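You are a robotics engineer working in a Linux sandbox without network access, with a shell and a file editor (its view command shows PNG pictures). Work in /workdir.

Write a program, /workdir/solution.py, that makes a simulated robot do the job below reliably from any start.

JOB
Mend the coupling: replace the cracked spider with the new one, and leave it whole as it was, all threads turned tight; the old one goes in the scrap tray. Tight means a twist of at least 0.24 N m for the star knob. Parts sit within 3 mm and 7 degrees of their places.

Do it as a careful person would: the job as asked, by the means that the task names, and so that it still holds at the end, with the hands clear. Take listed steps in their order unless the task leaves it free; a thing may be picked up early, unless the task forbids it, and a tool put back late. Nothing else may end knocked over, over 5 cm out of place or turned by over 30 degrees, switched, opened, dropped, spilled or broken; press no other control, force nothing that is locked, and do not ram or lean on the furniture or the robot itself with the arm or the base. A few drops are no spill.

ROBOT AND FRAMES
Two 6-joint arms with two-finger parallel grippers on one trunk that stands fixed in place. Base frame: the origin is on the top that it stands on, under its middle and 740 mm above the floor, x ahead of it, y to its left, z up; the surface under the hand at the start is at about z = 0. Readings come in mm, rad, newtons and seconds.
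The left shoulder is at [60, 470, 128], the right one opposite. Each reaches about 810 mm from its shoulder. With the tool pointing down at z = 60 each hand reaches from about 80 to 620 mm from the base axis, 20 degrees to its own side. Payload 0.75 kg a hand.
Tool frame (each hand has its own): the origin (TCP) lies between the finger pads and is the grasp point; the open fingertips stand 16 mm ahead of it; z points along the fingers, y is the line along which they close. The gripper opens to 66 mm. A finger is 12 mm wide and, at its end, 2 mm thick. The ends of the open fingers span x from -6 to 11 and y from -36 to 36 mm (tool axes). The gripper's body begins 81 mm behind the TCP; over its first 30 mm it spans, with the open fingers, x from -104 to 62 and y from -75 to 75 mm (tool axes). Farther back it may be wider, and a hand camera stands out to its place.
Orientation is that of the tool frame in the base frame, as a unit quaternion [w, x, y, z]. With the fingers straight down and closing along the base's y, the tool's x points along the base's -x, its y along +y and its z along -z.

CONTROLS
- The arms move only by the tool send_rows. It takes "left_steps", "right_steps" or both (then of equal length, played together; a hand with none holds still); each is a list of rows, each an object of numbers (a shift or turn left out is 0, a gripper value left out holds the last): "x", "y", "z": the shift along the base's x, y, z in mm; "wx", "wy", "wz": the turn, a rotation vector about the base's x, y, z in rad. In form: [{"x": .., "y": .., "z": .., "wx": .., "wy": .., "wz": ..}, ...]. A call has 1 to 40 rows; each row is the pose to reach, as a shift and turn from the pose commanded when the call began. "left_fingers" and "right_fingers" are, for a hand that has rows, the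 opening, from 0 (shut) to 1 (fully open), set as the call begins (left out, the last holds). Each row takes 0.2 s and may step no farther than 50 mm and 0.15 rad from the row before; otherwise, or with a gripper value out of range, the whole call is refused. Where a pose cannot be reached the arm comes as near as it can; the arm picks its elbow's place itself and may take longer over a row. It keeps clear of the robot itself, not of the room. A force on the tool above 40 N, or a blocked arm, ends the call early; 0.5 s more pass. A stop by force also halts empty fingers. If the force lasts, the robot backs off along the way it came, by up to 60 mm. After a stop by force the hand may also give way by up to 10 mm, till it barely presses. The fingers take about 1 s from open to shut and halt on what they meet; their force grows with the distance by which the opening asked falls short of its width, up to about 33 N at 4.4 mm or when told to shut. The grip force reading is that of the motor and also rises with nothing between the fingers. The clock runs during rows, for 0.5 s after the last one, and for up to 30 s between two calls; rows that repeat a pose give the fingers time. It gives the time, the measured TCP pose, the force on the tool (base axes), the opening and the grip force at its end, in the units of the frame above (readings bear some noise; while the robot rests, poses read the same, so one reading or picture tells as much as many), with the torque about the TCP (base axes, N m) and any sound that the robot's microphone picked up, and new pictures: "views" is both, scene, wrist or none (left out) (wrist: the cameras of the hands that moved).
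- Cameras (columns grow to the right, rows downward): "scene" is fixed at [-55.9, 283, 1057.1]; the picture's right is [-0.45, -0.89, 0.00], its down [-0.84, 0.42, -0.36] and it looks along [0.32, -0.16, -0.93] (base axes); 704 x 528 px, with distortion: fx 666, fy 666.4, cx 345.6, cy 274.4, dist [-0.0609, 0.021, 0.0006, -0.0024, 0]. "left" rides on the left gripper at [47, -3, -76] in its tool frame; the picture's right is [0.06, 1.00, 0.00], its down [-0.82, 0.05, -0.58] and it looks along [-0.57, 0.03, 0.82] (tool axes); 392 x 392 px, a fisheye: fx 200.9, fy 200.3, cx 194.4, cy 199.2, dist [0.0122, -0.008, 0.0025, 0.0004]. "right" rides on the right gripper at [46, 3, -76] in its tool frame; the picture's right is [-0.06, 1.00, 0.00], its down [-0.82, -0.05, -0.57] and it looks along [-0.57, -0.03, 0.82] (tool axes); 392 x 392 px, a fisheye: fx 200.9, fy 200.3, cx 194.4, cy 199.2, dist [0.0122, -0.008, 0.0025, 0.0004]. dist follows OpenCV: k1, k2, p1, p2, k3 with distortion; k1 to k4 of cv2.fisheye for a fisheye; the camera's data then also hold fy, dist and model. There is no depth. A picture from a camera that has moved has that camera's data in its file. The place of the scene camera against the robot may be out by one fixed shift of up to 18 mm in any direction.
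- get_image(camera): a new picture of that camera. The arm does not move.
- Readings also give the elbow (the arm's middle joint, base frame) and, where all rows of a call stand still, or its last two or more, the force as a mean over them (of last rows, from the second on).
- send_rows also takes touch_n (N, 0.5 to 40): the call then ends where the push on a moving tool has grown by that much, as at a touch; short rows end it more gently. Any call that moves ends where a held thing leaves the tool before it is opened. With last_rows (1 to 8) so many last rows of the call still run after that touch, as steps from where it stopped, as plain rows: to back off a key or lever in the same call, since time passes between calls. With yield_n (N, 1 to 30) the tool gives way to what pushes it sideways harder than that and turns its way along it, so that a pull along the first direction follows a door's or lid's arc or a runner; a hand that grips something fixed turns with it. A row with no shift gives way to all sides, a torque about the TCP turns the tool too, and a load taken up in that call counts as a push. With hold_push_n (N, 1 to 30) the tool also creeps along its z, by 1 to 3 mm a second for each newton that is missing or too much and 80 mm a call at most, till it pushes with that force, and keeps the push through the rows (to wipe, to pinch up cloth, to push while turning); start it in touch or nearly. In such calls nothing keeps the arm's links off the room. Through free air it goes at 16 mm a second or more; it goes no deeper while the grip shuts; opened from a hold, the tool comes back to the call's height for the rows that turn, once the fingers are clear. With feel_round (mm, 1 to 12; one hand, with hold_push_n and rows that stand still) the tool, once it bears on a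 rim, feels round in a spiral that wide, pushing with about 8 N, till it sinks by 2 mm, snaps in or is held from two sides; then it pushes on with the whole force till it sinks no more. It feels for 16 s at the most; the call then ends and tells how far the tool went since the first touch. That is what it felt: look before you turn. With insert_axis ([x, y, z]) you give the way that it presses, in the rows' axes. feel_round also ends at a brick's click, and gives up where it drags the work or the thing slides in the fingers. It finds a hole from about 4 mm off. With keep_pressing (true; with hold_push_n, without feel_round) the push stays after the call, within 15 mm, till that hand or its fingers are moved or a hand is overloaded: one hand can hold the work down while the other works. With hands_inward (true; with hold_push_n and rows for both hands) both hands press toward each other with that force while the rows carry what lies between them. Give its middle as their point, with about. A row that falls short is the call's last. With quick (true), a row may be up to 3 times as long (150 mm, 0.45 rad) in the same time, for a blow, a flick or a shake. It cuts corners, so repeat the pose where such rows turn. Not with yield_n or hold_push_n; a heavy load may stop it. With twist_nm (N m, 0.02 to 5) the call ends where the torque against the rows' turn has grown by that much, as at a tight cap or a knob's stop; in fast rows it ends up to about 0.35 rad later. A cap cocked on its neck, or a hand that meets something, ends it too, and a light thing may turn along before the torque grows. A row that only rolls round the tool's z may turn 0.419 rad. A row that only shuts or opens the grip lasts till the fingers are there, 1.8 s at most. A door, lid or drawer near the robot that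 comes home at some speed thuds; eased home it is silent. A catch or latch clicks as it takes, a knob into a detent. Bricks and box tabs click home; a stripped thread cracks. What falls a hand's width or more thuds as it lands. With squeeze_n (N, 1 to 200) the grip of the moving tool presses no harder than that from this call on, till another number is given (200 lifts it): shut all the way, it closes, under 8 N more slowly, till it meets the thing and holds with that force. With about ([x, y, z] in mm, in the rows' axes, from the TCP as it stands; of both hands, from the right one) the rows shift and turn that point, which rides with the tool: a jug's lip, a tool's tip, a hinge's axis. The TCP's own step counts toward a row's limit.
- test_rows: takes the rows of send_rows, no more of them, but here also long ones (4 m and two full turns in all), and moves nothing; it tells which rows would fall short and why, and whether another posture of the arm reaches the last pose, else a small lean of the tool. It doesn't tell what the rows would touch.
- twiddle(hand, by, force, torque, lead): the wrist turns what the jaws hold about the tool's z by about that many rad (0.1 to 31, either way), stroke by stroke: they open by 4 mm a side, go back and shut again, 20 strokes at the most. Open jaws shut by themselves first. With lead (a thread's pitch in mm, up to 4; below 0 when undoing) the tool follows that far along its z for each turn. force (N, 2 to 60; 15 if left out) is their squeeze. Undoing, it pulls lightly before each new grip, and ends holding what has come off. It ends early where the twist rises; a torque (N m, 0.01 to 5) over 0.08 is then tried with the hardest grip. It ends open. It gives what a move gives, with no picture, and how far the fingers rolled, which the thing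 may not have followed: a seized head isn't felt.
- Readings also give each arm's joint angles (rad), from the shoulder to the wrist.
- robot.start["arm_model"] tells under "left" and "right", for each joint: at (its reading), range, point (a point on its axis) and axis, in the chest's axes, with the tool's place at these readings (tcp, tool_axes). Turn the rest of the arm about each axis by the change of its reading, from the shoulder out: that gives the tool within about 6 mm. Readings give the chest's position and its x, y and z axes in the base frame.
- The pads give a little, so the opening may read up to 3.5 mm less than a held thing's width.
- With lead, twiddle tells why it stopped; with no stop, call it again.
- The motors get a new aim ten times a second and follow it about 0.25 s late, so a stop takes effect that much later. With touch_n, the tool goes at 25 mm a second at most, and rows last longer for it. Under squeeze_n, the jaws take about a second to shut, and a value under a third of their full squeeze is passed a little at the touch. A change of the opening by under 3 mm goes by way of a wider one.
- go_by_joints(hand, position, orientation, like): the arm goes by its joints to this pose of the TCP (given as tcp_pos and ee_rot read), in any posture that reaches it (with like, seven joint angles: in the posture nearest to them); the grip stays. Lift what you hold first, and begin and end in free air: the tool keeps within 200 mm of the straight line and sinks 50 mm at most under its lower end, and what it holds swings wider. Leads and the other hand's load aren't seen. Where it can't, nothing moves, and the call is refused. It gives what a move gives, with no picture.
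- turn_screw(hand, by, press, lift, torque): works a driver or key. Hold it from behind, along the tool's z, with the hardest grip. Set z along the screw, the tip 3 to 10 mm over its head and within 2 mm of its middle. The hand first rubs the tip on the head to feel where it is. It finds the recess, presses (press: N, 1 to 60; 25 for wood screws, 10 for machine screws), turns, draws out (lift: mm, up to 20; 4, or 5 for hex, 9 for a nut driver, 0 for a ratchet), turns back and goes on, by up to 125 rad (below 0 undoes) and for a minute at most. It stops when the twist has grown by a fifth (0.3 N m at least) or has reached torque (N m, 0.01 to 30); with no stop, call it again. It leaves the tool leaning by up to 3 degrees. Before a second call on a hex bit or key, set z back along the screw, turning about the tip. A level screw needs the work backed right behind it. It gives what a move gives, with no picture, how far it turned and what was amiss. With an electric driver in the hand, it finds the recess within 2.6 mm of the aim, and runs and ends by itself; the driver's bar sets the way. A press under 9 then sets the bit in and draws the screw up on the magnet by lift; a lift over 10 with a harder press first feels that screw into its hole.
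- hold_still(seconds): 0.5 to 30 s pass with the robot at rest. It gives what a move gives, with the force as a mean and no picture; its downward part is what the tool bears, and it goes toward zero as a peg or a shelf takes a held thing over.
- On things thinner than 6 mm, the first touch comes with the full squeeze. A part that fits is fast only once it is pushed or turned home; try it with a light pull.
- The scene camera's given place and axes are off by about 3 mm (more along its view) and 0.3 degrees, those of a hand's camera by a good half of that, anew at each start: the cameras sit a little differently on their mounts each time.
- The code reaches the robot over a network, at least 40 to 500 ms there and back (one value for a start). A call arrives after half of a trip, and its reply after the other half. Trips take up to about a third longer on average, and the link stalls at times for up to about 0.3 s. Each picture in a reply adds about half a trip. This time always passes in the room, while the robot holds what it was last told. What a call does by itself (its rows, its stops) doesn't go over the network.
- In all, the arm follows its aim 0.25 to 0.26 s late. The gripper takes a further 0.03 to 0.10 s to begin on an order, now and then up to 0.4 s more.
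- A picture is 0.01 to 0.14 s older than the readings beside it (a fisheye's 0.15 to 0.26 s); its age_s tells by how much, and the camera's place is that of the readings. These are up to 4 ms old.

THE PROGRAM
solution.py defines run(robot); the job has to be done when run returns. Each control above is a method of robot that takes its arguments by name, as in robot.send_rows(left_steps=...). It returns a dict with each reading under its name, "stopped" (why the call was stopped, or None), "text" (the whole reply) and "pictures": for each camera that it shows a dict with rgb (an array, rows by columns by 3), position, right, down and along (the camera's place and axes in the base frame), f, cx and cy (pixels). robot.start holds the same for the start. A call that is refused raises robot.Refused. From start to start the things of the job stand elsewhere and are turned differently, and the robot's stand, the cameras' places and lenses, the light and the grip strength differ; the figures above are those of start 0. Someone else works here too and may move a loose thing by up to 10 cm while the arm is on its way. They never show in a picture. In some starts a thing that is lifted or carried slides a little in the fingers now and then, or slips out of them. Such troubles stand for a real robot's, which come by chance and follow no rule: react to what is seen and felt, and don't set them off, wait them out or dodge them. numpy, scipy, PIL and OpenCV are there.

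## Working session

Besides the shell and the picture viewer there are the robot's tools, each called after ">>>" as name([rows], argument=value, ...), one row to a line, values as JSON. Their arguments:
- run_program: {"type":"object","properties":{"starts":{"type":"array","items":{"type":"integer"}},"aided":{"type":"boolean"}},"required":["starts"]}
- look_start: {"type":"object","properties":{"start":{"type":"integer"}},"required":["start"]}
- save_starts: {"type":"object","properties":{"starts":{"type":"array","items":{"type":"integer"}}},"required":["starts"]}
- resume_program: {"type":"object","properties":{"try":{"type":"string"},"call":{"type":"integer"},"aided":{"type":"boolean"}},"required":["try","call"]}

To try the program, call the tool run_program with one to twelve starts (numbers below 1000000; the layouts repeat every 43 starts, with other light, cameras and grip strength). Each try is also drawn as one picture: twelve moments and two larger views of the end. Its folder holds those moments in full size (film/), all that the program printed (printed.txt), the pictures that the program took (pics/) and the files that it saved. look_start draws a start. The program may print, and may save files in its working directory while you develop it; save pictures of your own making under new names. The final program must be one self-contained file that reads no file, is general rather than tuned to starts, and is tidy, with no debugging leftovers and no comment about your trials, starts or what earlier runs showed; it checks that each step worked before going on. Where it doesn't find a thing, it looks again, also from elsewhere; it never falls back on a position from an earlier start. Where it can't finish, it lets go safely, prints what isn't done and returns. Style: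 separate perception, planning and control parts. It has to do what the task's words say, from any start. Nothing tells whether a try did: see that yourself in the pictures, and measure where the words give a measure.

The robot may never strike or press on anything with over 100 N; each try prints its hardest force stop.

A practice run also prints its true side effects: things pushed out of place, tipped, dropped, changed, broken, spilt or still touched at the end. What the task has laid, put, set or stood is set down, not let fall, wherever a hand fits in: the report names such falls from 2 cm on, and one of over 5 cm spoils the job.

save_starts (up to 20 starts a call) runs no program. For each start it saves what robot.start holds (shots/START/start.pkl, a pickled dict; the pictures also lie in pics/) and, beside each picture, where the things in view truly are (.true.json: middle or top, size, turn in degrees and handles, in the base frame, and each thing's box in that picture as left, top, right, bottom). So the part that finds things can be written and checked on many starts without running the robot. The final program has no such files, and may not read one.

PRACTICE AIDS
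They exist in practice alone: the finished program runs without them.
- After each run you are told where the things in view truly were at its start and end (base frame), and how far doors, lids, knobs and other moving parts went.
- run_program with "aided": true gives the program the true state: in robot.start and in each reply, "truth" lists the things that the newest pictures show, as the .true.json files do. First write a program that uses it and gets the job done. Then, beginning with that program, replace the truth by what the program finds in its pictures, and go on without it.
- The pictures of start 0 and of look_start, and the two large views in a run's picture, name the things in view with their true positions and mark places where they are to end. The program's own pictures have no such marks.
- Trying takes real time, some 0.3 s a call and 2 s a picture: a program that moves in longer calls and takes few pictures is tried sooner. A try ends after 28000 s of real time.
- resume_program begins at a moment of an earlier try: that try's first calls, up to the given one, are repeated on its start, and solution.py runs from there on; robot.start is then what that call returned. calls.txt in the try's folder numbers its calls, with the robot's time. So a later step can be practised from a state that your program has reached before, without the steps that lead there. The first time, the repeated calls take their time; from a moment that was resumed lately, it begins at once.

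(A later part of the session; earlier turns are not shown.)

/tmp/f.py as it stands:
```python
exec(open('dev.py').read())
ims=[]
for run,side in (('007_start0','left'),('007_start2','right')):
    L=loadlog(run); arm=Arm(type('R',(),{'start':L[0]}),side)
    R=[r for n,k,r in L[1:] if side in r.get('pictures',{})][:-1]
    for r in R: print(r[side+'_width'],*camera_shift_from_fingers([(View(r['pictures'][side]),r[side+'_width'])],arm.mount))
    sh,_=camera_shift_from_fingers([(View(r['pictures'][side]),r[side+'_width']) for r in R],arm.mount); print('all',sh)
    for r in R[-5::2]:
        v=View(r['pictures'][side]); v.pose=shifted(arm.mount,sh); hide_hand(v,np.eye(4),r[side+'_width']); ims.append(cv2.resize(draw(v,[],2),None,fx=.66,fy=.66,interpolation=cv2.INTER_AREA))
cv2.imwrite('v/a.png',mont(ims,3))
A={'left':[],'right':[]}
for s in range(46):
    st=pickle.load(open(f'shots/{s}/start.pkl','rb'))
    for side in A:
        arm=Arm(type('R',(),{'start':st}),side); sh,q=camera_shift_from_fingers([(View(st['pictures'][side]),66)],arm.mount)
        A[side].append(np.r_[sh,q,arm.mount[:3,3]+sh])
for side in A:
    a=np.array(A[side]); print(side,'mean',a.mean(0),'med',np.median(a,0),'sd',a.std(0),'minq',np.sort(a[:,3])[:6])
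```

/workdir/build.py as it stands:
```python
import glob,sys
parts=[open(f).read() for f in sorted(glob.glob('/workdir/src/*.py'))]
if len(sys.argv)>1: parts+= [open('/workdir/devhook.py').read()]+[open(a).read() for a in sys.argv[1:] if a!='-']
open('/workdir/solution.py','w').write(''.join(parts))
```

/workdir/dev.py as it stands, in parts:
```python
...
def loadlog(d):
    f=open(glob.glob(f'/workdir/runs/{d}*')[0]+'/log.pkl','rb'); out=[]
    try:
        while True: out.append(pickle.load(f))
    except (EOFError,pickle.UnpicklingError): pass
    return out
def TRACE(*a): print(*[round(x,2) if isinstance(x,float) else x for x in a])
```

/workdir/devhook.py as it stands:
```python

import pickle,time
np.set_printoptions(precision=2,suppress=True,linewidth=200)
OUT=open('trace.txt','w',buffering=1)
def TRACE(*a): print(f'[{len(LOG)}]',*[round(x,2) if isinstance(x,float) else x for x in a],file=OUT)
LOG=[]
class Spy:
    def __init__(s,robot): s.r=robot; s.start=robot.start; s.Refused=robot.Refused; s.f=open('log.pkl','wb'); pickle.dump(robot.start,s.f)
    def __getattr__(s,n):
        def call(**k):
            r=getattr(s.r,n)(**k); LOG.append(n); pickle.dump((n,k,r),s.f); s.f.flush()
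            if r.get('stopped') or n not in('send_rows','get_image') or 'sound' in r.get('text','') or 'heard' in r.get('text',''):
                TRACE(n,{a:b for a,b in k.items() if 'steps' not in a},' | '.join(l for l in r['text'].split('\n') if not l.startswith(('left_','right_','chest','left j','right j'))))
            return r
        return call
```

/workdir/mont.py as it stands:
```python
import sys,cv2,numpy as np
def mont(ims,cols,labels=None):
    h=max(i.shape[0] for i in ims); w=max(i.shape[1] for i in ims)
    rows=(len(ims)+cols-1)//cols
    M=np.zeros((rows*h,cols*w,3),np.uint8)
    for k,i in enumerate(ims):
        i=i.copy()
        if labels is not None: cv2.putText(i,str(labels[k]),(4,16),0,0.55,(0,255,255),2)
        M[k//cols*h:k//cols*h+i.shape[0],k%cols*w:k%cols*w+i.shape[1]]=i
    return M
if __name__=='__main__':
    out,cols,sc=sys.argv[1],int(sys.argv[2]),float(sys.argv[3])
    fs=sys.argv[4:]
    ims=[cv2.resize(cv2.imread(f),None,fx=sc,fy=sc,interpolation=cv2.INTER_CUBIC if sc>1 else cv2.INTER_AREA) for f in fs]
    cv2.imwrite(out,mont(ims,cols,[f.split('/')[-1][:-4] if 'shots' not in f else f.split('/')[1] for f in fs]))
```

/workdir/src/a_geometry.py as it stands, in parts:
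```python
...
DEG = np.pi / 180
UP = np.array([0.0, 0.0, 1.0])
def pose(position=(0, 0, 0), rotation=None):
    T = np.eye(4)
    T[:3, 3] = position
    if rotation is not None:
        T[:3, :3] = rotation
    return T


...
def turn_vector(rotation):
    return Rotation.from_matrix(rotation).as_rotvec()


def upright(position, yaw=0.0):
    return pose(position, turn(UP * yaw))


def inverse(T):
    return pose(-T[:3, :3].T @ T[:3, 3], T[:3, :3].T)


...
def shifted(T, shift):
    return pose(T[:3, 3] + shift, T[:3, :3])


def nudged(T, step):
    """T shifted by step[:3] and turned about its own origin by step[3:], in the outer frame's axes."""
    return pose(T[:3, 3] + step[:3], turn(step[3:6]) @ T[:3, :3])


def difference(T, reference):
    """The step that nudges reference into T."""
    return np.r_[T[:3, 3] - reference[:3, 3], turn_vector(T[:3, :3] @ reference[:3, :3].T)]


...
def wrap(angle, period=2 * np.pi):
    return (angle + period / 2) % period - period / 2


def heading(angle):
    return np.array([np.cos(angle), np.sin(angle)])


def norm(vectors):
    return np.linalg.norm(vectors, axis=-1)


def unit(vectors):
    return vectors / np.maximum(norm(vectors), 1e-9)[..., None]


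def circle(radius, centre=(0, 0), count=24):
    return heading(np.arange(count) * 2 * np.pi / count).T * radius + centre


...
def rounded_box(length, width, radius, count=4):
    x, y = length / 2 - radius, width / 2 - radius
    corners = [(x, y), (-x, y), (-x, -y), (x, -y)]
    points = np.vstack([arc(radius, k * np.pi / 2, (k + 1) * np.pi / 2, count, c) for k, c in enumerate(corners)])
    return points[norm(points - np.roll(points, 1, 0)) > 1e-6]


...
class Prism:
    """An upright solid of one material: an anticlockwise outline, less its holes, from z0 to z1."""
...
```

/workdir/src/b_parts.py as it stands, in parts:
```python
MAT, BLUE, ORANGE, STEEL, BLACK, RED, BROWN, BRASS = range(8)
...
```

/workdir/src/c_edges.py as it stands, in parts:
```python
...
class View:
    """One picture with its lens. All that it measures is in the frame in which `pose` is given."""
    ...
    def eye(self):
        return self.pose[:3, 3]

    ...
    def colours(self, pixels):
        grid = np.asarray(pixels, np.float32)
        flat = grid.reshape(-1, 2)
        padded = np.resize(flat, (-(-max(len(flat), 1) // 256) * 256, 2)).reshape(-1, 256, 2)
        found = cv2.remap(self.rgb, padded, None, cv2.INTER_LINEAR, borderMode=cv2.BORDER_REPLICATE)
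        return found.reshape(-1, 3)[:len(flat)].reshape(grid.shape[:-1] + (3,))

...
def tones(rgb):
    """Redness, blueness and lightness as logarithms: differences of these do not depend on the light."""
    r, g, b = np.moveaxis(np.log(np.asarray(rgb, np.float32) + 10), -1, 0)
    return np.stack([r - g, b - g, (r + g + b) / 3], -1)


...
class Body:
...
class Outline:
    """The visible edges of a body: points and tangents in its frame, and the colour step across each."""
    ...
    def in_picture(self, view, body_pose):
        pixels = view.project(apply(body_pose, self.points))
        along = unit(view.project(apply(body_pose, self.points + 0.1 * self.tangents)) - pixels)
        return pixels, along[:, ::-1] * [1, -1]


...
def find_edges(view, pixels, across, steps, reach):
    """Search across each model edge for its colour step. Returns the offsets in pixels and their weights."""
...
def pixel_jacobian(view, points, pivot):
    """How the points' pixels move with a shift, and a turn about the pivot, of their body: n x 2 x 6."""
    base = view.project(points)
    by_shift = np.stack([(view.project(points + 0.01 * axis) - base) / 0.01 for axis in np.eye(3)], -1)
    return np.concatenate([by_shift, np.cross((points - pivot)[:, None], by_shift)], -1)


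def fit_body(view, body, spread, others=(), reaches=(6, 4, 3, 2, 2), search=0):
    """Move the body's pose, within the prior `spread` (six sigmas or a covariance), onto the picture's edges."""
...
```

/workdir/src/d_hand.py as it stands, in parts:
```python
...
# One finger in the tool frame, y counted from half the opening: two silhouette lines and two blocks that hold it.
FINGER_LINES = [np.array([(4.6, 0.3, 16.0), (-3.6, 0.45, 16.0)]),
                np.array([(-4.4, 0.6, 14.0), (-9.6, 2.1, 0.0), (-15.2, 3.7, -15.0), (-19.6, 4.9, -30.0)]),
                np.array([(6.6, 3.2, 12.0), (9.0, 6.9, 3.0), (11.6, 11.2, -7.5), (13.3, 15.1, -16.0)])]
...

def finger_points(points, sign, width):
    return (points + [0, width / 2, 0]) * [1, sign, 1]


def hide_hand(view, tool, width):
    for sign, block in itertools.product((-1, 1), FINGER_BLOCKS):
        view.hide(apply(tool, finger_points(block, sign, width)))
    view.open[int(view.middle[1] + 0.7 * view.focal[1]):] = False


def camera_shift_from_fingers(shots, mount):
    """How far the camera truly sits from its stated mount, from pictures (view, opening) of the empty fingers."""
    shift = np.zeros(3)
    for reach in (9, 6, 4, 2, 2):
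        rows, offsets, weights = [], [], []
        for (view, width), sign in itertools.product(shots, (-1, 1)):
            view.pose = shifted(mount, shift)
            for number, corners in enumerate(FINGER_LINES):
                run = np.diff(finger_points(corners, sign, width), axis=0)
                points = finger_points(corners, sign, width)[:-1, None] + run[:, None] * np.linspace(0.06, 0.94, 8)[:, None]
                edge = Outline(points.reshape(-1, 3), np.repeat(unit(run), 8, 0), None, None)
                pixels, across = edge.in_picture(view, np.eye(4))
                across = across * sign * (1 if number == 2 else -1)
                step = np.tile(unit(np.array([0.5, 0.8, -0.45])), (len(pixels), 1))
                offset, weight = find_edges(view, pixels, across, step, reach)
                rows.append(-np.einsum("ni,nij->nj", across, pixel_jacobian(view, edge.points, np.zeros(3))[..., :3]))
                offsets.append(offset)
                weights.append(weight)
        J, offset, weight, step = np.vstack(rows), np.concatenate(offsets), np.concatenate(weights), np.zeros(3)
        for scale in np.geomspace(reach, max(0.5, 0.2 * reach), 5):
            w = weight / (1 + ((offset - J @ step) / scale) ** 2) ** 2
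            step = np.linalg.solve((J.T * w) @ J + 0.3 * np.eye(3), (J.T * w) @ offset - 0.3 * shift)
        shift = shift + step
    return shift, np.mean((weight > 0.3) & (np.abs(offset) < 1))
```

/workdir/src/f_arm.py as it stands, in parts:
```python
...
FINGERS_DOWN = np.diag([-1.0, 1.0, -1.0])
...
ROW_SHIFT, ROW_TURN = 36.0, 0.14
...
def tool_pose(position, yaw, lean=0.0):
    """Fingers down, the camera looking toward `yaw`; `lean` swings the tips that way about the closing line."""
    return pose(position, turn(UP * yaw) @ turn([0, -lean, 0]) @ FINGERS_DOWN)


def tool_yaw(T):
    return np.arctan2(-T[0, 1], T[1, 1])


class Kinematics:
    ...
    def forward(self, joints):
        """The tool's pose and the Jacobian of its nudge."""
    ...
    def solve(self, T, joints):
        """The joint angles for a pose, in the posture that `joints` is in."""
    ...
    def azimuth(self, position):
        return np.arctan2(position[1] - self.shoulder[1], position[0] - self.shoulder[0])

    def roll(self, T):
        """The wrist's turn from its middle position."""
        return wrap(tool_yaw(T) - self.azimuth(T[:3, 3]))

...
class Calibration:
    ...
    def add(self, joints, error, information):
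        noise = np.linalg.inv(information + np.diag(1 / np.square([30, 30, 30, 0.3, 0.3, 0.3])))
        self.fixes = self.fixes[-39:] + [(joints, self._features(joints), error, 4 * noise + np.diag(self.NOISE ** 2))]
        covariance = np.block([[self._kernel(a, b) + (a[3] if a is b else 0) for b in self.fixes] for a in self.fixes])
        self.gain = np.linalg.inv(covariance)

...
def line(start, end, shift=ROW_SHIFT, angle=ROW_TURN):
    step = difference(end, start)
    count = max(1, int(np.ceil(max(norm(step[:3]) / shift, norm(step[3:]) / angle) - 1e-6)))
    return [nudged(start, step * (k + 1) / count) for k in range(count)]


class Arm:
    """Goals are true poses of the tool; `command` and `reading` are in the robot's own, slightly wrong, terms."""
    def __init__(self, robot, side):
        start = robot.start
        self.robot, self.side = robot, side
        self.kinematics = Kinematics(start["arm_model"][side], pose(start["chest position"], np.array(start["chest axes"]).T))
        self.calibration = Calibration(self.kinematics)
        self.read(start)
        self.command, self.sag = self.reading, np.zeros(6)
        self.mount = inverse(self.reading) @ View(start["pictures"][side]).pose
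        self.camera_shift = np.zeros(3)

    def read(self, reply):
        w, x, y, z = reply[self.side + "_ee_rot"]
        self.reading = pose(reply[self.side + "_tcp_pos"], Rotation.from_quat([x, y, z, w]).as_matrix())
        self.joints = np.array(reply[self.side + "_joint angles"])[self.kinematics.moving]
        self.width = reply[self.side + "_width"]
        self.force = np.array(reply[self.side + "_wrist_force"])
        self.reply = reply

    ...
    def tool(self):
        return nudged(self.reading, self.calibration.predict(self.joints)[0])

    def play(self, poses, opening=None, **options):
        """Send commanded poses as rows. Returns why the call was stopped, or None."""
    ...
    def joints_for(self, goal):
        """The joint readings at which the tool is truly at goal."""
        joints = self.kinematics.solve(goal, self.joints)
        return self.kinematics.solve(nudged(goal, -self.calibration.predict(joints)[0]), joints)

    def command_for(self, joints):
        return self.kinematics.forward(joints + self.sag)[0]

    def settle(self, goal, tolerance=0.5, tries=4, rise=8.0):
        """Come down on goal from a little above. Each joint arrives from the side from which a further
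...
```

View /workdir/v/a.png

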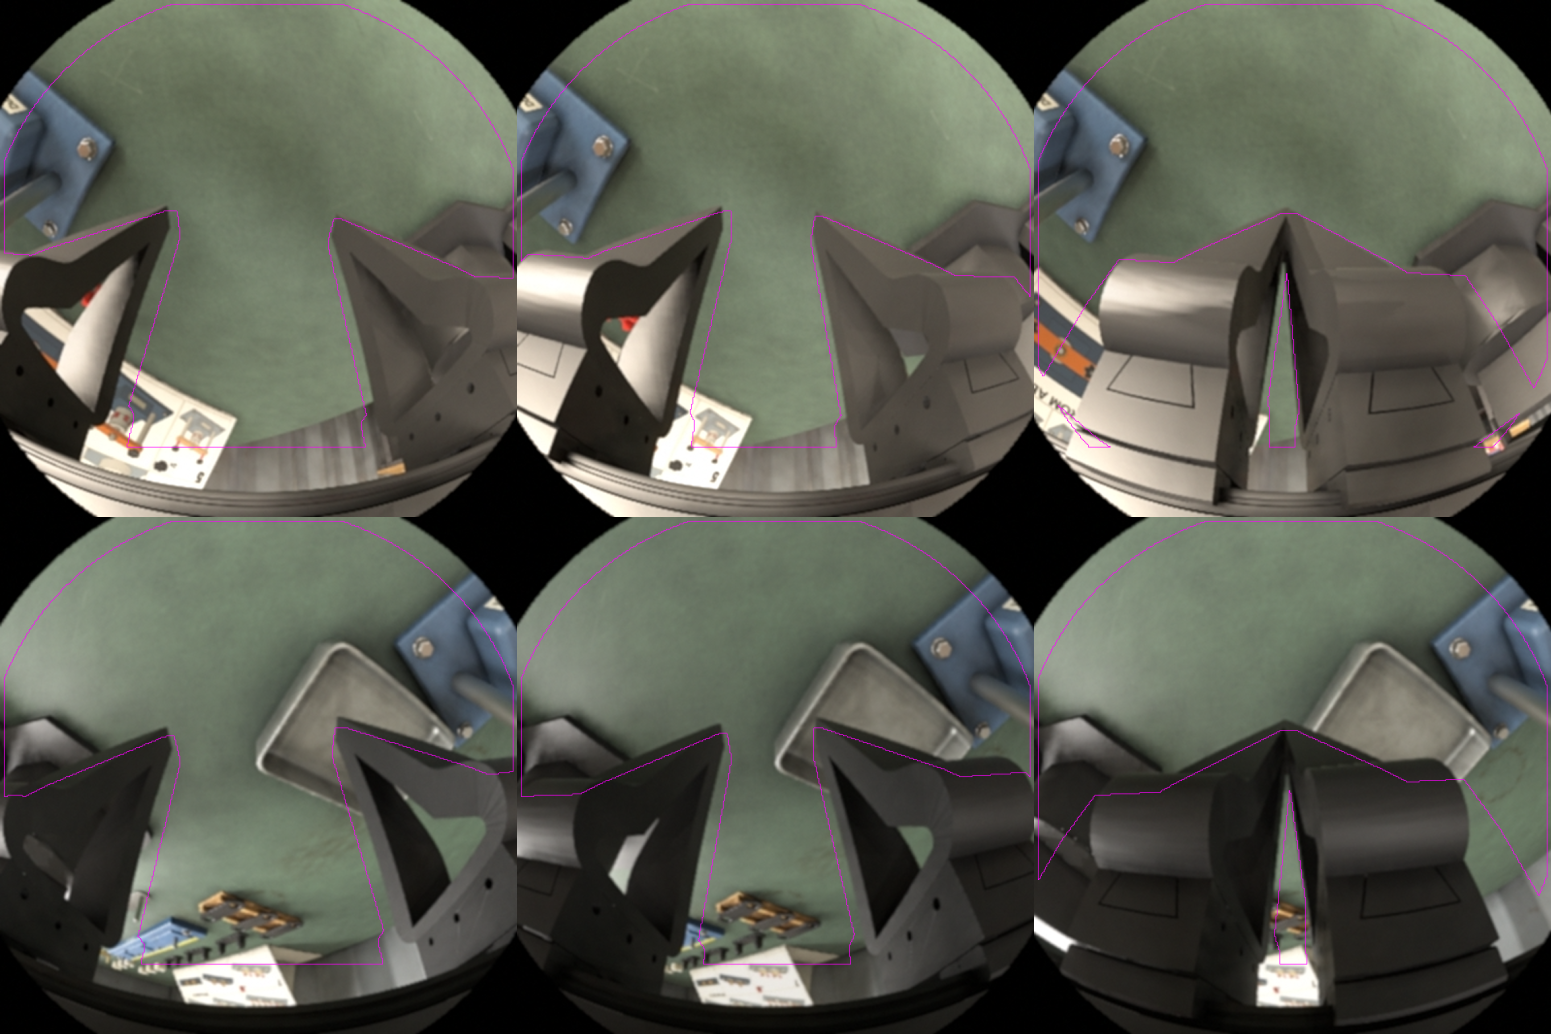

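```bash
cd /workdir; sed -i 's/across \* sign \* (1 if number == 2 else -1)/across * sign * (-1 if number == 2 else 1)/' src/d_hand.py; python3 /tmp/f.py
```

```text
66.0 [ 0.46  2.37 -1.52] 0.6160714285714286
66.0 [ 0.56  2.44 -1.24] 0.9107142857142857
66.0 [ 0.6   2.33 -1.37] 0.7142857142857143
66.0 [-3.49 -0.41  6.97] 0.6071428571428571
66.0 [ 0.6   2.38 -1.26] 0.7053571428571429
66.0 [-3.39 -0.48  7.14] 0.625
66.0 [-3.51 -0.42  7.03] 0.6071428571428571
66.0 [ 0.55  2.41 -1.41] 0.7410714285714286
49.9 [ 0.66  2.41 -1.67] 0.7410714285714286
36.1 [ 1.17  2.39 -2.87] 0.8125
15.9 [ 1.34  2.45 -3.38] 0.9107142857142857
0.0 [0.38 2.28 0.08] 0.44642857142857145
all [ 0.62  2.42 -1.42]
66.1 [-1.72  0.62 -1.99] 0.6160714285714286
66.1 [-1.69  0.57 -2.02] 0.9464285714285714
66.1 [-1.64  0.5  -2.01] 0.8660714285714286
66.1 [-1.67  0.63 -1.97] 0.8571428571428571
66.1 [-1.58  0.63 -1.86] 0.8392857142857143
66.1 [-1.7   0.62 -1.89] 0.7857142857142857
66.1 [-1.73  0.61 -1.96] 0.8035714285714286
66.1 [-1.64  0.64 -2.02] 0.8392857142857143
49.8 [-1.71  0.61 -1.82] 0.8928571428571429
36.0 [-4.92 -1.47  6.33] 0.6875
16.3 [-2.57 -0.2   0.51] 0.6607142857142857
0.0 [-1.6   0.24 -0.79] 0.5
all [-1.65  0.6  -2.02]
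left mean [ -1.48   0.37  -0.77   0.74  44.98  -2.39 -77.28] med [ -1.36   0.45  -0.66   0.79  45.11  -2.42 -77.07] sd [1.65 1.26 1.43 0.15 1.62 1.23 1.44] minq [0.33 0.38 0.41 0.53 0.53 0.53]
right mean [ -1.55   0.04  -1.74   0.68  44.8    3.   -77.6 ] med [ -1.38   0.26  -1.76   0.71  44.82   3.1  -77.58] sd [1.34 1.51 1.43 0.17 1.07 1.24 1.46] minq [0.27 0.29 0.31 0.33 0.38 0.39]
```

```bash
cd /workdir; python3 - <<'E'
import re
s=open('src/d_hand.py').read()
i=s.index('def camera_shift_from_fingers')
s=s[:i]+'''def finger_edges(view, sign, width):
    """Points along one finger's silhouette, their pixels, and the direction into the finger at each."""
    points, tangents, inward = [], [], []
    for corners, side in zip(FINGER_LINES, (1, 1, -1)):
        corners = finger_points(corners, sign, width)
        run = np.diff(corners, axis=0)
        points.append((corners[:-1, None] + run[:, None] * np.linspace(0.06, 0.94, 8)[:, None]).reshape(-1, 3))
        tangents.append(np.repeat(unit(run), 8, 0))
        inward += [side * sign] * 8 * len(run)
    pixels, across = Outline(np.vstack(points), np.vstack(tangents), None, None).in_picture(view, np.eye(4))
    return np.vstack(points), pixels, across * np.array(inward)[:, None]


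def true_mount(shots, mount):
    """The camera's pose in the tool frame, corrected by pictures (view, opening) of the fingers against the mat."""
    into_finger = unit(np.array([0.6, 0.8, -0.3]))

    def measure(shift):
        for (view, width), sign in itertools.product(shots, (-1, 1)):
            view.pose = shifted(mount, shift)
            points, pixels, across = finger_edges(view, sign, width)
            yield view, pixels, across, -np.einsum("ni,nij->nj", across, pixel_jacobian(view, points, np.zeros(3))[..., :3])

    shifts = np.array(list(itertools.product(np.arange(-5, 5.1, 0.5), np.arange(-5, 5.1, 0.5), np.arange(-5, 5.1, 2.5))))
    score, offsets = -0.01 * norm(shifts) ** 2, np.arange(-25, 25.1, 0.5)
    for view, pixels, across, J in measure(np.zeros(3)):
        level = tones(view.colours(pixels[:, None] + across[:, None] * offsets[:, None])) @ into_finger
        change = np.clip(np.roll(level, -3, 1) - np.roll(level, 3, 1), -0.1, 0.25)
        score += np.take_along_axis(change, np.clip(np.rint(2 * J @ shifts.T).astype(int) + 50, 4, 96), 1).sum(0)
    shift = shifts[score.argmax()]
    for _ in range(3):
        found = [(J, *find_edges(view, pixels, across, np.tile(into_finger, (len(J), 1)), 2))
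                 for view, pixels, across, J in measure(shift)]
        J, offset, weight = (np.concatenate(column) for column in zip(*found))
        weight = weight / (1 + offset ** 2) ** 2
        shift = shift + np.linalg.solve((J.T * weight) @ J + 0.3 * np.eye(3), (J.T * weight) @ offset - 0.3 * shift)
    return shifted(mount, shift), np.mean(weight > 0.15)
'''
open('src/d_hand.py','w').write(s)
E
cat > /tmp/f.py <<'E'
exec(open('dev.py').read())
sets=[]
for run,side in (('007_start0','left'),('007_start2','right')):
    L=loadlog(run); arm=Arm(type('R',(),{'start':L[0]}),side)
    R=[r for n,k,r in L[1:] if side in r.get('pictures',{})][-6:-2]
    sets.append(([(View(r['pictures'][side]),r[side+'_width']) for r in R],arm.mount,8))
for s in range(46):
    st=pickle.load(open(f'shots/{s}/start.pkl','rb'))
    for side in ('left','right'):
        arm=Arm(type('R',(),{'start':st}),side); sets.append(([(View(st['pictures'][side]),66)],arm.mount,1))
L0=[l.copy() for l in FINGER_LINES]
def setp(x):
    k=0
    for i,l in enumerate(L0): FINGER_LINES[i]=l+x[k:k+l.size].reshape(-1,3); k+=l.size
x=np.zeros(30); d=unit(np.array([0.6,0.8,-0.3]))
for it in range(4):
    setp(x); H=np.eye(30)/4; g=-x/4; SH=[]
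    for shots,mount,wt in sets:
        M,q=true_mount(shots,mount); sh=M[:3,3]-mount[:3,3]; SH.append(np.r_[sh,q])
        if q<0.6: continue
        A=[];B=[];O=[];W=[]
        for (v,w),sg in itertools.product(shots,(-1,1)):
            v.pose=M; setp(x); P,px,ac=finger_edges(v,sg,w); off,we=find_edges(v,px,ac,np.tile(d,(len(P),1)),2)
            Jp=np.einsum('ni,nij->nj',ac,pixel_jacobian(v,P,np.zeros(3))[...,:3]); a=[]
            for j in range(30):
                e=x.copy(); e[j]+=.01; setp(e); a.append(((finger_edges(v,sg,w)[0]-P)*Jp).sum(1)/.01)
            A.append(np.array(a).T);B.append(-Jp);O.append(off);W.append(wt*we/(1+off**2)**2)
        setp(x); A,B,O,W=map(np.concatenate,(A,B,O,W))
        Hbb=(B.T*W)@B+np.eye(3)/1.5**2; Hab=(A.T*W)@B; gb=(B.T*W)@O-sh/1.5**2
        H+=(A.T*W)@A-Hab@np.linalg.solve(Hbb,Hab.T); g+=(A.T*W)@O-Hab@np.linalg.solve(Hbb,gb)
    x+=np.linalg.solve(H,g); SH=np.array(SH); print(it,SH[:2],SH.mean(0),SH.std(0),np.sort(SH[:,3])[:5])
setp(x)
for l in FINGER_LINES: print([tuple(float(round(a,1)) for a in p) for p in l])
for shots,mount,_ in sets[:2]:
    for s in shots: M,q=true_mount([s],mount); print(s[1],M[:3,3]-mount[:3,3],q)
E
python3 /tmp/f.py
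```

```text
0 [[ 0.7   2.42 -1.94  0.9 ]
 [-1.57  0.59 -2.3   0.9 ]] [-1.62  0.16 -1.24  0.77] [1.48 1.51 1.61 0.16] [0.33 0.37 0.4  0.4  0.42]
1 [[ 1.94  2.4  -0.14  0.95]
 [-0.3   0.5  -0.51  0.93]] [-0.32  0.11  0.03  0.8 ] [1.57 1.55 1.65 0.15] [0.27 0.39 0.43 0.45 0.46]
2 [[ 1.94  2.4   0.01  0.95]
 [-0.32  0.48 -0.28  0.92]] [-0.21  0.16  0.1   0.8 ] [1.53 1.52 1.64 0.16] [0.27 0.33 0.39 0.43 0.46]
3 [[ 1.93  2.4   0.01  0.96]
 [-0.33  0.48 -0.24  0.92]] [-0.2   0.17  0.08  0.81] [1.51 1.52 1.67 0.16] [0.25 0.32 0.39 0.45 0.46]
[(4.5, -0.1, 16.4), (-3.6, 0.1, 15.4)]
[(-2.5, 0.2, 13.3), (-7.6, 1.7, -0.7), (-13.0, 3.1, -15.8), (-18.5, 4.7, -30.4)]
[(8.9, 3.7, 12.7), (10.7, 6.9, 4.4), (12.8, 12.2, -6.9), (14.4, 16.2, -15.3)]
66.0 [ 1.95  2.39 -0.09] 0.8392857142857143
49.9 [1.83 2.4  0.19] 0.9821428571428571
36.1 [ 2.06  2.4  -0.35] 0.9910714285714286
15.9 [1.53 2.41 1.1 ] 1.0
66.1 [-0.23  0.52 -0.64] 0.8928571428571429
49.8 [-0.5   0.47  0.14] 0.9375
36.0 [-0.38  0.47 -0.11] 0.9375
16.3 [-0.04  0.48 -0.85] 0.9464285714285714
```

```bash
cd /workdir; python3 - <<'E'
s=open('src/d_hand.py').read()
i=s.index('FINGER_LINES = ['); j=s.index('def finger_points')
s=s[:i]+'''FINGER_LINES = [np.array([(5.5, -0.1, 16.4), (-1.8, 0.05, 15.6)]),
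                np.array([(-2.5, 0.2, 13.3), (-7.6, 1.7, -0.7), (-13.0, 3.1, -15.8), (-18.5, 4.7, -30.4)]),
                np.array([(8.9, 3.7, 12.7), (10.7, 6.9, 4.4), (12.8, 12.2, -6.9), (14.4, 16.2, -15.3)])]
FINGER_BLOCKS = [np.array([(7.3, 0, 16.3), (-2.4, 0, 16.3), (7.5, 2, 16), (18, 23, -31), (20, 4.5, -31),
                           (-18.5, 4.6, -30), (-28, 7, -52), (-28, 30, -52), (23, 29, -50)]),
                 np.array(list(itertools.product((-30, 0, 16, 30.5), (5, 15, 26), (-50, -60, -72))))]


'''+s[j:]
open('src/d_hand.py','w').write(s)
s=open('src/f_arm.py').read()
s=s.replace('''        self.camera_shift = np.zeros(3)
''','''        self.stated_mount = self.mount
''')
s+='''
    def go(self, goal, **options):
        return self.play(line(self.command, self.command_for(self.joints_for(goal))), **options)

    def move(self, shift, step=ROW_SHIFT, hold=0, **options):
        rows = line(self.command, shifted(self.command, shift), step)
        return self.play(rows + rows[-1:] * hold, **options)

    def picture(self):
        """A picture from the hand's camera at rest, posed as well as the calibration allows."""
        self.play([self.command], views="wrist")
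        view = View(self.reply["pictures"][self.side])
        self.reading = pose(self.reading[:3, 3], view.pose[:3, :3] @ self.stated_mount[:3, :3].T)
        view.pose = self.tool @ self.mount
        hide_hand(view, self.tool, self.width)
        return view
'''
open('src/f_arm.py','w').write(s)
E
cat > exp2.py <<'E'
def knob_outline(rc=13.5,rl=4.5,core=13.5):
    a=np.arange(72)*2*np.pi/72
    d=wrap(a,np.pi/3); disc=rl**2-(rc*np.sin(d))**2
    r=np.maximum(core,np.where(disc>0,rc*np.cos(d)+np.sqrt(np.abs(disc)),0))
    return heading(a).T*r[:,None]
FIX=[Prism(BLUE,rounded_box(210,120,2),0,10),Prism(BLUE,rounded_box(90,76,6),10,55,trust=0),Prism(STEEL,circle(26),55,113,trust=0),Prism(STEEL,circle(8),113,151,trust=0),Prism(ORANGE,rounded_box(186,36,18,9),125,137,[circle(11)]),Prism(BRASS,circle(11),125,137)]
for s in (-1,1):
    FIX+=[Prism(STEEL,circle(8,(75*s,0)),10,125,trust=0),Prism(BLACK,knob_outline()+(75*s,0),146,158),Prism(BLACK,circle(9,(75*s,0)),137,146)]
def fix(a,F,search=0):
    v=a.picture(); b=Body(FIX,F)
    f=fit_body(v,b,[15,15,15,.1,.1,.1],search=search,reaches=(8,6,4,3,2,2))
    true=F@inverse(f.pose)@a.tool; d=difference(true,a.tool)
    A=np.eye(6); r=true[:3,3]-F[:3,3]; A[:3,3:]=np.cross(np.eye(3),r)   # fixture nudge from tool nudge
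    A[:3,3:]=-np.cross(np.eye(3),r).T*1.0
    TRACE('fix',d[:3],d[3:]/DEG,f.count,f.support)
    if f.count>60: a.calibration.add(a.joints,difference(true,a.reading),A.T@f.information@A)
    return v
def tr(a,name):
    for t in a.reply.get('truth',[]):
        if t['name']==name and 'centre' in t: TRACE('   truth',name,t['centre'],t['yaw'],t['tilt'],t['foot_top_z'],{k:v for k,v in t.items() if k not in('name','centre','yaw','tilt','foot_top_z','size','box')})
def run(robot):
    robot=Spy(robot); s0=robot.start
    fx=np.array([t['centre'] for t in s0['truth'] if t['name']=='bearing bridge'][0],float); fx[2]=0; F=upright(fx,90*DEG)
    side='left' if fx[1]>=0 else 'right'; other='right' if side=='left' else 'left'; sg=1 if side=='left' else -1
    a,o=Arm(robot,side),Arm(robot,other)
    o.play(line(o.command,tool_pose([280,-350*sg,300],0)))
    a.go(tool_pose(fx+[-80,sg*150,220],-sg*.9)); v=a.picture()
    a.mount,q=true_mount([(View(a.reply['pictures'][side]),a.width)],a.stated_mount); TRACE('mount',q,(a.mount-a.stated_mount)[:3,3])
    fix(a,F,25)
    K=fx+[0,sg*75,0]; yaw=-sg*90*DEG
    a.go(tool_pose(K+[-2.3*0,0,215],yaw)); fix(a,F)
    G=tool_pose(K+[0,0,163],yaw)@pose([-2.3*0,0,0])
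    a.settle(shifted(G,UP*25)); fix(a,F); a.settle(G); fix(a,F); TRACE('at',difference(a.tool,G)); tr(a,'star knob')
    for i in range(4):
        r=robot.twiddle(hand=side,by=-2*np.pi if i==0 else -25.0,lead=-1.25); a.read(r); a.command=a.reading; TRACE(r.keys()); TRACE(a.tool[:3,3],a.width,a.force)
        a.picture(); tr(a,'star knob')
        if a.width<37: break
    a.move(UP*30); a.picture(); tr(a,'star knob'); TRACE(a.width)
    a.play([a.command],views='scene')
E
python3 build.py exp2.py
```

```text
(no output)
```

>>> run_program(starts=[21], aided=true)

```text
start 21: the program ran to its end; ended at 332 s after 25 calls; force stops 0; side effects: none; picture: runs/008_start21/film.png
truly, at the start (base frame, mm): new spider middle [275.0, 211.0, 8.0], turned -63.0 degrees; upper hub middle [245.0, -50.0, 114.0], turned -90.0 degrees; bearing bridge middle [245.0, -50.0, 131.0], turned -90.0 degrees; star knob middle [245.0, 25.0, 148.0], turned -90.0 degrees; star knob middle [245.0, -125.0, 148.0], turned -90.0 degrees; cracked spider middle [245.0, -50.0, 83.0], turned -90.0 degrees; scrap tray top [345.0, -300.0, 4.0], turned -94.0 degrees; scrap tray middle [345.0, -300.0, 15.0], turned -94.0 degrees; leaflet middle [518.0, 121.0, 133.0], turned -82.0 degrees; inner plate middle [305.0, -500.0, 16.0], turned -89.0 degrees; inner plate middle [365.0, -500.0, 16.0], turned -92.0 degrees; plate rest middle [365.0, -500.0, 7.0], turned -90.0 degrees; inner plate middle [425.0, -500.0, 16.0], turned -89.0 degrees
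truly, at the end (base frame, mm): new spider middle [275.0, 211.0, 8.0], turned -63.0 degrees; upper hub middle [245.0, -50.0, 114.0], turned -90.0 degrees; bearing bridge middle [245.0, -50.0, 131.0], turned -90.0 degrees; star knob middle [245.0, 25.0, 148.0], turned -90.0 degrees; star knob middle [245.0, -125.0, 152.0], turned -146.0 degrees; cracked spider middle [245.0, -50.0, 83.0], turned -90.0 degrees; scrap tray top [345.0, -300.0, 4.0], turned -94.0 degrees; scrap tray middle [345.0, -300.0, 15.0], turned -94.0 degrees; leaflet middle [518.0, 121.0, 133.0], turned -82.0 degrees; inner plate middle [305.0, -500.0, 16.0], turned -89.0 degrees; inner plate middle [365.0, -500.0, 16.0], turned -92.0 degrees; plate rest middle [365.0, -500.0, 7.0], turned -90.0 degrees
```

```bash
cd /workdir; cat runs/008*/trace.txt | cut -c1-700
```

```text
[3] mount 0.87 [ 0.16  0.9  -0.71]
[4] fix [-0.91 -1.12  1.85] [0.05 0.94 1.25] 224 0.86
[6] fix [ 1.67 -0.28 -1.97] [-0.08  0.2   0.21] 309 0.8
[7] settle [1.42 0.94 4.36] [ 0.68 -1.08  0.  ] [0. 0. 0. 0. 0. 0.]
[8] settle [-0.68  2.54  0.27] [ 0.12 -0.18  0.01] [ 3.07 -7.93 -1.84 -9.61 -6.51  4.16]
[9] settle [-0.57 -0.24 -0.6 ] [-0.11  0.06  0.17] [  7.75  -4.45  -7.14 -11.24  -7.47   8.95]
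[10] settle [ 0.84  0.07 -0.21] [ 0.3  -0.02  0.17] [  8.59  -4.39  -5.51 -11.22  -7.29   7.29]
[11] fix [-0.66  0.03 -0.16] [-0.01 -0.8   0.1 ] 337 0.79
[12] settle [-0.35 -0.43 -0.27] [-0.22 -0.09 -0.32] [  6.14  -5.78  -3.1   -9.43 -12.44   2.25]
[13] settle [-0.45 -0.02  0.54] [ 0.1  -0.09 -0.  ] [  7.74  -5.59  -2.57 -12.16 -10.77   9.15]
[14] fix [ 0.07 -0.3   0.03] [-0.05  0.52  0.01] 368 0.79
[14] at [ 0.44 -0.25 -0.62 -0.    0.01  0.  ]
[14]    truth star knob [245.0, 25.0, 148.0] -90.0 0 [137.0, 158.0] {}
[14]    truth star knob [245.0, -125.0, 148.0] -90.0 0 [137.0, 158.0] {}
[15] twiddle {'hand': 'right', 'by': -6.283185307179586, 'lead': -1.25} clock: 87.3 | fingers rolled: -5.253 | strokes: 4
[15] dict_keys(['stopped', 'text', 'clock', 'left_tcp_pos', 'left_ee_rot', 'left_wrist_force', 'left_mean force', 'left_torque', 'left_width', 'left_gripper_force', 'left_joint angles', 'left_elbow', 'right_tcp_pos', 'right_ee_rot', 'right_wrist_force', 'right_mean force', 'right_torque', 'right_width', 'right_gripper_force', 'right_joint angles', 'right_elbow', 'chest position', 'chest axes', 'fingers rolled', 'strokes', 'truth', 'pictures'])
[15] [ 245.33 -123.83  164.66] 66.1 [-1.3 -2.7 -2.1]
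[16]    truth star knob [245.0, 25.0, 148.0] -90.0 0 [137.0, 158.0] {}
[16]    truth star knob [245.0, -125.0, 149.0] -150.0 0 [138.0, 159.0] {}
[17] twiddle {'hand': 'right', 'by': -25.0, 'lead': -1.25} clock: 176.2 | fingers rolled: -7.191 | strokes: 4
[17] dict_keys(['stopped', 'text', 'clock', 'left_tcp_pos', 'left_ee_rot', 'left_wrist_force', 'left_mean force', 'left_torque', 'left_width', 'left_gripper_force', 'left_joint angles', 'left_elbow', 'right_tcp_pos', 'right_ee_rot', 'right_wrist_force', 'right_mean force', 'right_torque', 'right_width', 'right_gripper_force', 'right_joint angles', 'right_elbow', 'chest position', 'chest axes', 'fingers rolled', 'strokes', 'truth', 'pictures'])
[17] [ 245.03 -123.83  174.68] 66.1 [0.7 0.3 1.2]
[18]    truth star knob [245.0, 25.0, 148.0] -90.0 0 [137.0, 158.0] {}
[18]    truth star knob [245.0, -125.0, 150.0] -79.0 0 [140.0, 161.0] {}
[19] twiddle {'hand': 'right', 'by': -25.0, 'lead': -1.25} clock: 253.3 | fingers rolled: -5.253 | strokes: 4
[19] dict_keys(['stopped', 'text', 'clock', 'left_tcp_pos', 'left_ee_rot', 'left_wrist_force', 'left_mean force', 'left_torque', 'left_width', 'left_gripper_force', 'left_joint angles', 'left_elbow', 'right_tcp_pos', 'right_ee_rot', 'right_wrist_force', 'right_mean force', 'right_torque', 'right_width', 'right_gripper_force', 'right_joint angles', 'right_elbow', 'chest position', 'chest axes', 'fingers rolled', 'strokes', 'truth', 'pictures'])
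[19] [ 245.73 -122.94  173.53] 66.0 [ 0.2 -0.2 -0.7]
[20]    truth star knob [245.0, 25.0, 148.0] -90.0 0 [137.0, 158.0] {}
[20]    truth star knob [245.0, -125.0, 151.0] -139.0 0 [141.0, 162.0] {}
[21] twiddle {'hand': 'right', 'by': -25.0, 'lead': -1.25} clock: 327.8 | fingers rolled: -6.301 | strokes: 4
[21] dict_keys(['stopped', 'text', 'clock', 'left_tcp_pos', 'left_ee_rot', 'left_wrist_force', 'left_mean force', 'left_torque', 'left_width', 'left_gripper_force', 'left_joint angles', 'left_elbow', 'right_tcp_pos', 'right_ee_rot', 'right_wrist_force', 'right_mean force', 'right_torque', 'right_width', 'right_gripper_force', 'right_joint angles', 'right_elbow', 'chest position', 'chest axes', 'fingers rolled', 'strokes', 'truth', 'pictures'])
[21] [ 243.61 -125.14  171.61] 66.0 [-0.8 -2.5 -0.9]
[22]    truth star knob [245.0, 25.0, 148.0] -90.0 0 [137.0, 158.0] {}
[22]    truth star knob [245.0, -125.0, 152.0] -146.0 0 [142.0, 163.0] {}
[24]    truth star knob [245.0, 25.0, 148.0] -90.0 0 [137.0, 158.0] {}
[24]    truth star knob [245.0, -125.0, 152.0] -146.0 0 [142.0, 163.0] {}
[24] 66.0
```

```bash
cd /workdir; python3 - <<'E'
exec(open('dev.py').read())
for run,side in (('007_start0','left'),('007_start2','right')):
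    L=loadlog(run); arm=Arm(type('R',(),{'start':L[0]}),side); C=arm.command.copy(); k=arm.kinematics
    print('start tilt in tool frame',turn_vector(arm.reading[:3,:3].T@FINGERS_DOWN)/DEG)
    A=[];B=[];S=[]
    for n,kw,r in L[1:]:
        if side+'_steps' not in kw or n!='send_rows': continue
        row=kw[side+'_steps'][-1]; Cp=C; C=nudged(C,np.array([row[a] for a in ('x','y','z','wx','wy','wz')])); arm.read(r)
        if len(kw[side+'_steps'])!=2: continue
        q=k.solve(arm.reading,arm.joints); J=k.forward(q)[1]; lag=np.linalg.solve(J,difference(arm.reading,C))
        sink=np.linalg.solve(J,[0,0,-1,0,0,0])
        Ji=np.linalg.inv(J); A.append(np.c_[np.eye(6),Ji[:,3:]@C[:3,:2]]); B.append(lag)
    A=np.vstack(A);B=np.concatenate(B); x=np.linalg.lstsq(A,B,rcond=None)[0]; print(x[:6]*1000,'U',x[6:]/DEG,'res',(B-A@x).reshape(-1,6).std(0)*1000)
L=loadlog('008'); print([r['text'] for n,k,r in L[1:] if n=='twiddle'][1][-420:])
P=[r['pictures']['right'] for n,k,r in L[1:] if 'right' in r.get('pictures',{})]
cv2.imwrite('v/a.png',mont([cv2.resize(p['rgb'][60:260,90:300,::-1],None,fx=2.4,fy=2.4,interpolation=cv2.INTER_CUBIC) for p in (P[4],P[5],P[8])],3))
E
```

```text
start tilt in tool frame [ 0.57 -0.46 -0.23]
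[-1.85 -3.55 -8.89  2.21 19.92 -1.21] U [ 0.66 -0.8 ] res [1.7  6.32 3.91 2.38 3.95 2.62]
start tilt in tool frame [-0.46 -0.46  0.23]
[  0.    -1.64 -10.03   0.66  20.34   0.99] U [-0.66 -0.61] res [1.65 5.19 3.02 1.88 4.34 2.88]
_rot: [0.009, 0.953, 0.304, 0.005]
right_wrist_force: [0.7, 0.3, 1.2]
right_mean force: [0.7, 0.79, 1.16]
right_torque: [-0.02, 0.04, 0.01]
right_width: 66.1
right_gripper_force: 0.0
right_joint angles: [1.091, 0.129, 0.0, 1.588, -0.021, 1.429, -2.667]
right_elbow: [104.5, -382.8, 419.2]
chest position: [0.0, 0.0, 128.1]
chest axes: [[1.0, 0.0, 0.0], [0.0, 1.0, 0.0], [0.0, 0.0, 1.0]]
fingers rolled: -7.191
strokes: 4
```

View /workdir/v/a.png

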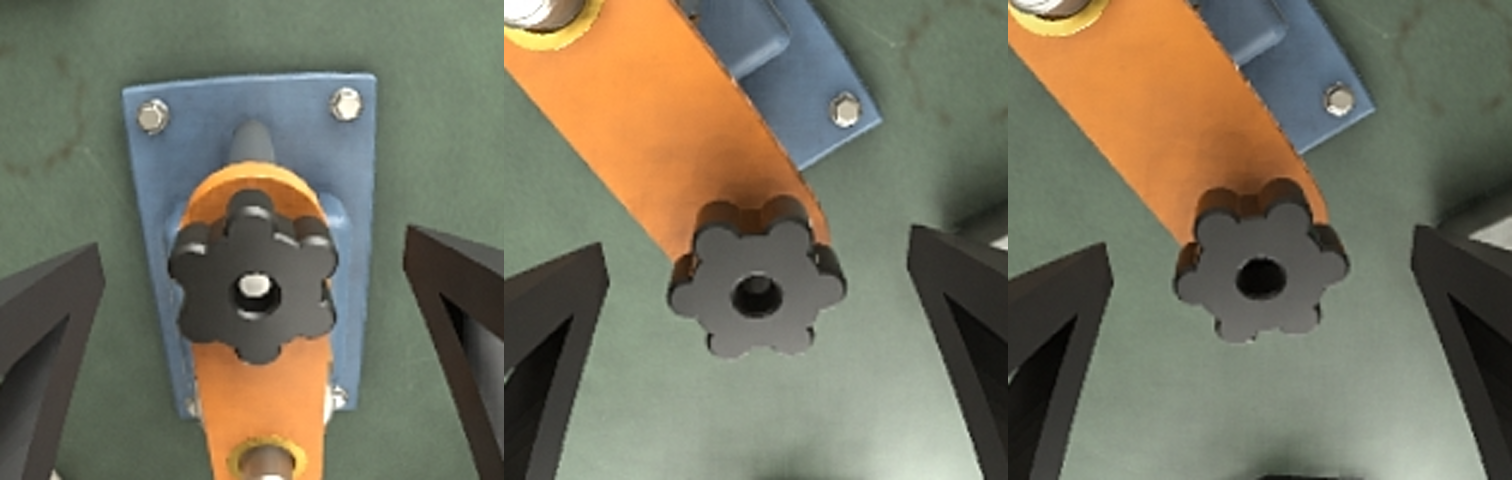

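```bash
cd /workdir
python3 - <<'E'
s=open('src/f_arm.py').read()
s=s.replace("self.command, self.sag = self.reading, np.zeros(6)","self.command, self.sag = tool_pose(self.reading[:3, 3], tool_yaw(self.reading)), np.zeros(6)")
s+='''
    def roll(self, angle, rise=0.0, opening=None, wait=0, **options):
        """Turn the wrist alone, anticlockwise seen from above, after `wait` rows for the fingers."""
        count = int(np.ceil(abs(angle) / 0.41))
        shares = [0] * wait + [(k + 1) / count for k in range(count)]
        return self.play([self.command @ upright((0, 0, -rise * s), -angle * s) for s in shares], opening, **options)
'''
open('src/f_arm.py','w').write(s)
s=open('exp2.py').read()
open('exp_common.py','w').write(s[:s.index('def run(robot)')])
E
cat > exp3.py <<'E'
def run(robot):
    robot=Spy(robot); s0=robot.start
    fx=np.array([t['centre'] for t in s0['truth'] if t['name']=='bearing bridge'][0],float); fx[2]=0; F=upright(fx,90*DEG)
    side='left' if fx[1]>=0 else 'right'; other='right' if side=='left' else 'left'; sg=1 if side=='left' else -1
    a,o=Arm(robot,side),Arm(robot,other)
    o.play(line(o.command,tool_pose([280,-350*sg,300],0)))
    a.go(tool_pose(fx+[-80,sg*150,220],-sg*.9)); v=a.picture()
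    a.mount,q=true_mount([(View(a.reply['pictures'][side]),a.width)],a.stated_mount); TRACE('mount',q,(a.mount-a.stated_mount)[:3,3])
    fix(a,F,25)
    def rollto(r):
        d=r-a.kinematics.roll(a.command); 
        if abs(d)>.05: a.roll(d)
    def park(p,z,name):
        az=a.kinematics.azimuth(p); rollto(0); a.go(tool_pose([p[0],p[1],max(a.tool[2,3],200)],az)); a.go(tool_pose([p[0],p[1],z+30],az)); a.settle(tool_pose([p[0],p[1],z+6],az),1.5,2); a.picture(); tr(a,name)
        for i in range(3): a.move(-UP*3.5); TRACE('   set',a.tool[:3,3],a.force)
        a.play([a.command]*4,66); a.move(UP*60); a.picture(); tr(a,name); a.move(UP*(200-a.tool[2,3]))
    for n,s in enumerate((sg,-sg)):
        K=fx+[0,s*75,0]; az=a.kinematics.azimuth(K)
        a.go(tool_pose(K+[0,0,205],az)); fix(a,F) if n==0 else None
        r0=wrap(90*DEG-az+135*DEG,60*DEG)-135*DEG; rollto(r0); yaw=az+r0
        G=tool_pose(K+[0,0,163],yaw)
        a.settle(shifted(G,UP*25),1,2); fix(a,F) if n==0 else None; a.settle(G,.6,3); TRACE('at',difference(a.tool,G),a.joints)
        stroke=160*DEG-r0
        for i in range(16):
            a.roll(stroke,rise=1.25*stroke/2/np.pi,opening=0,wait=5 if i==0 else 3); TRACE('stroke',i,a.tool[:3,3],a.width,a.force,a.reply[side+'_torque'],a.joints[-1])
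            if i>=4:
                z=a.tool[2,3]; a.move(UP*15,hold=1); rose=a.tool[2,3]-z; TRACE('   pull',rose,a.force,a.width)
                if rose>4.5: break
                a.move(-UP*15)
            if i%2==0 and n==0: a.picture(); tr(a,'star knob')
            stroke=300*DEG; a.roll(-stroke,opening=46,wait=2)
        a.move(UP*25); a.picture(); tr(a,'star knob'); a.play([a.command],views='scene')
        park([130+60*n,sg*(200+0*n)],26,'star knob')
    yaw=-sg*90*DEG
    def pick(p,z,yaw,name):
        G=tool_pose([p[0],p[1],z],yaw); a.go(shifted(G,UP*(200-z))); a.picture(); a.go(shifted(G,UP*40)); a.settle(shifted(G,UP*30),1,2); a.picture(); a.settle(G,.6,3); a.picture()
        a.play([a.command]*6,0); TRACE('grip',name,a.width,a.reply[side+'_gripper_force'],a.force); a.picture(); tr(a,name)
        for i in range(4): a.move(UP*10,4); TRACE('  lift',a.tool[:3,3],a.force,a.width)
        a.picture(); tr(a,name); a.play([a.command],views='scene'); a.move(UP*(205-a.tool[2,3])); a.picture(); tr(a,name)
    def tour(z):
        for p,yaw in (((-90,sg*30),0),((-60,sg*110),-sg*.9),((0,sg*130),-sg*1.57),((0,sg*20),-sg*1.57),((-10,0),-sg*.5)):
            a.go(tool_pose([fx[0]+p[0],fx[1]+p[1],z],yaw)); a.picture()
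        a.play([a.command],views='scene')
    pick(fx,143,yaw,'bearing bridge'); park([260,sg*330],18,'bearing bridge'); tour(190)
    pick(fx,116,-sg*60*DEG,'upper hub'); park([110,sg*120],39,'upper hub'); tour(185)
    pick(fx,94,-sg*60*DEG,'cracked spider'); park([345,sg*180],19,'cracked spider'); tour(185)
    for p,yaw in (((150,sg*190),-sg*1.2),((150,sg*190),-sg*2.4),((180,sg*170),0)):
        a.go(tool_pose([p[0],p[1],130],yaw)); a.picture()
    a.move(UP*100); a.play([a.command],views='scene')
E
python3 build.py exp_common.py exp3.py
```

```text
(no output)
```

>>> run_program(starts=[21], aided=true)

```text
start 21: the program ran to its end; ended at 425 s after 238 calls; force stops 1, the hardest at 40 N; side effects: none; picture: runs/009_start21/film.png
truly, at the start (base frame, mm): new spider middle [275.0, 211.0, 8.0], turned -63.0 degrees; upper hub middle [245.0, -50.0, 114.0], turned -90.0 degrees; bearing bridge middle [245.0, -50.0, 131.0], turned -90.0 degrees; star knob middle [245.0, 25.0, 148.0], turned -90.0 degrees; star knob middle [245.0, -125.0, 148.0], turned -90.0 degrees; cracked spider middle [245.0, -50.0, 83.0], turned -90.0 degrees; scrap tray top [345.0, -300.0, 4.0], turned -94.0 degrees; scrap tray middle [345.0, -300.0, 15.0], turned -94.0 degrees; leaflet middle [518.0, 121.0, 133.0], turned -82.0 degrees; inner plate middle [305.0, -500.0, 16.0], turned -89.0 degrees; inner plate middle [365.0, -500.0, 16.0], turned -92.0 degrees; plate rest middle [365.0, -500.0, 7.0], turned -90.0 degrees; inner plate middle [425.0, -500.0, 16.0], turned -89.0 degrees
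truly, at the end (base frame, mm): new spider middle [275.0, 211.0, 8.0], turned -63.0 degrees; upper hub middle [113.0, -120.0, 37.0], turned -67.0 degrees; bearing bridge middle [256.0, -323.0, 26.0], turned -144.0 degrees; star knob middle [196.0, -209.0, 16.0], turned -7.0 degrees; star knob middle [125.0, -200.0, 11.0], turned 13.0 degrees; cracked spider middle [344.0, -179.0, 8.0], turned -105.0 degrees; scrap tray top [346.0, -300.0, 4.0], turned -94.0 degrees; scrap tray middle [346.0, -300.0, 15.0], turned -94.0 degrees; leaflet middle [518.0, 121.0, 133.0], turned -82.0 degrees; inner plate middle [305.0, -500.0, 16.0], turned -89.0 degrees; inner plate middle [365.0, -500.0, 16.0], turned -92.0 degrees; plate rest middle [365.0, -500.0, 7.0], turned -90.0 degrees
```

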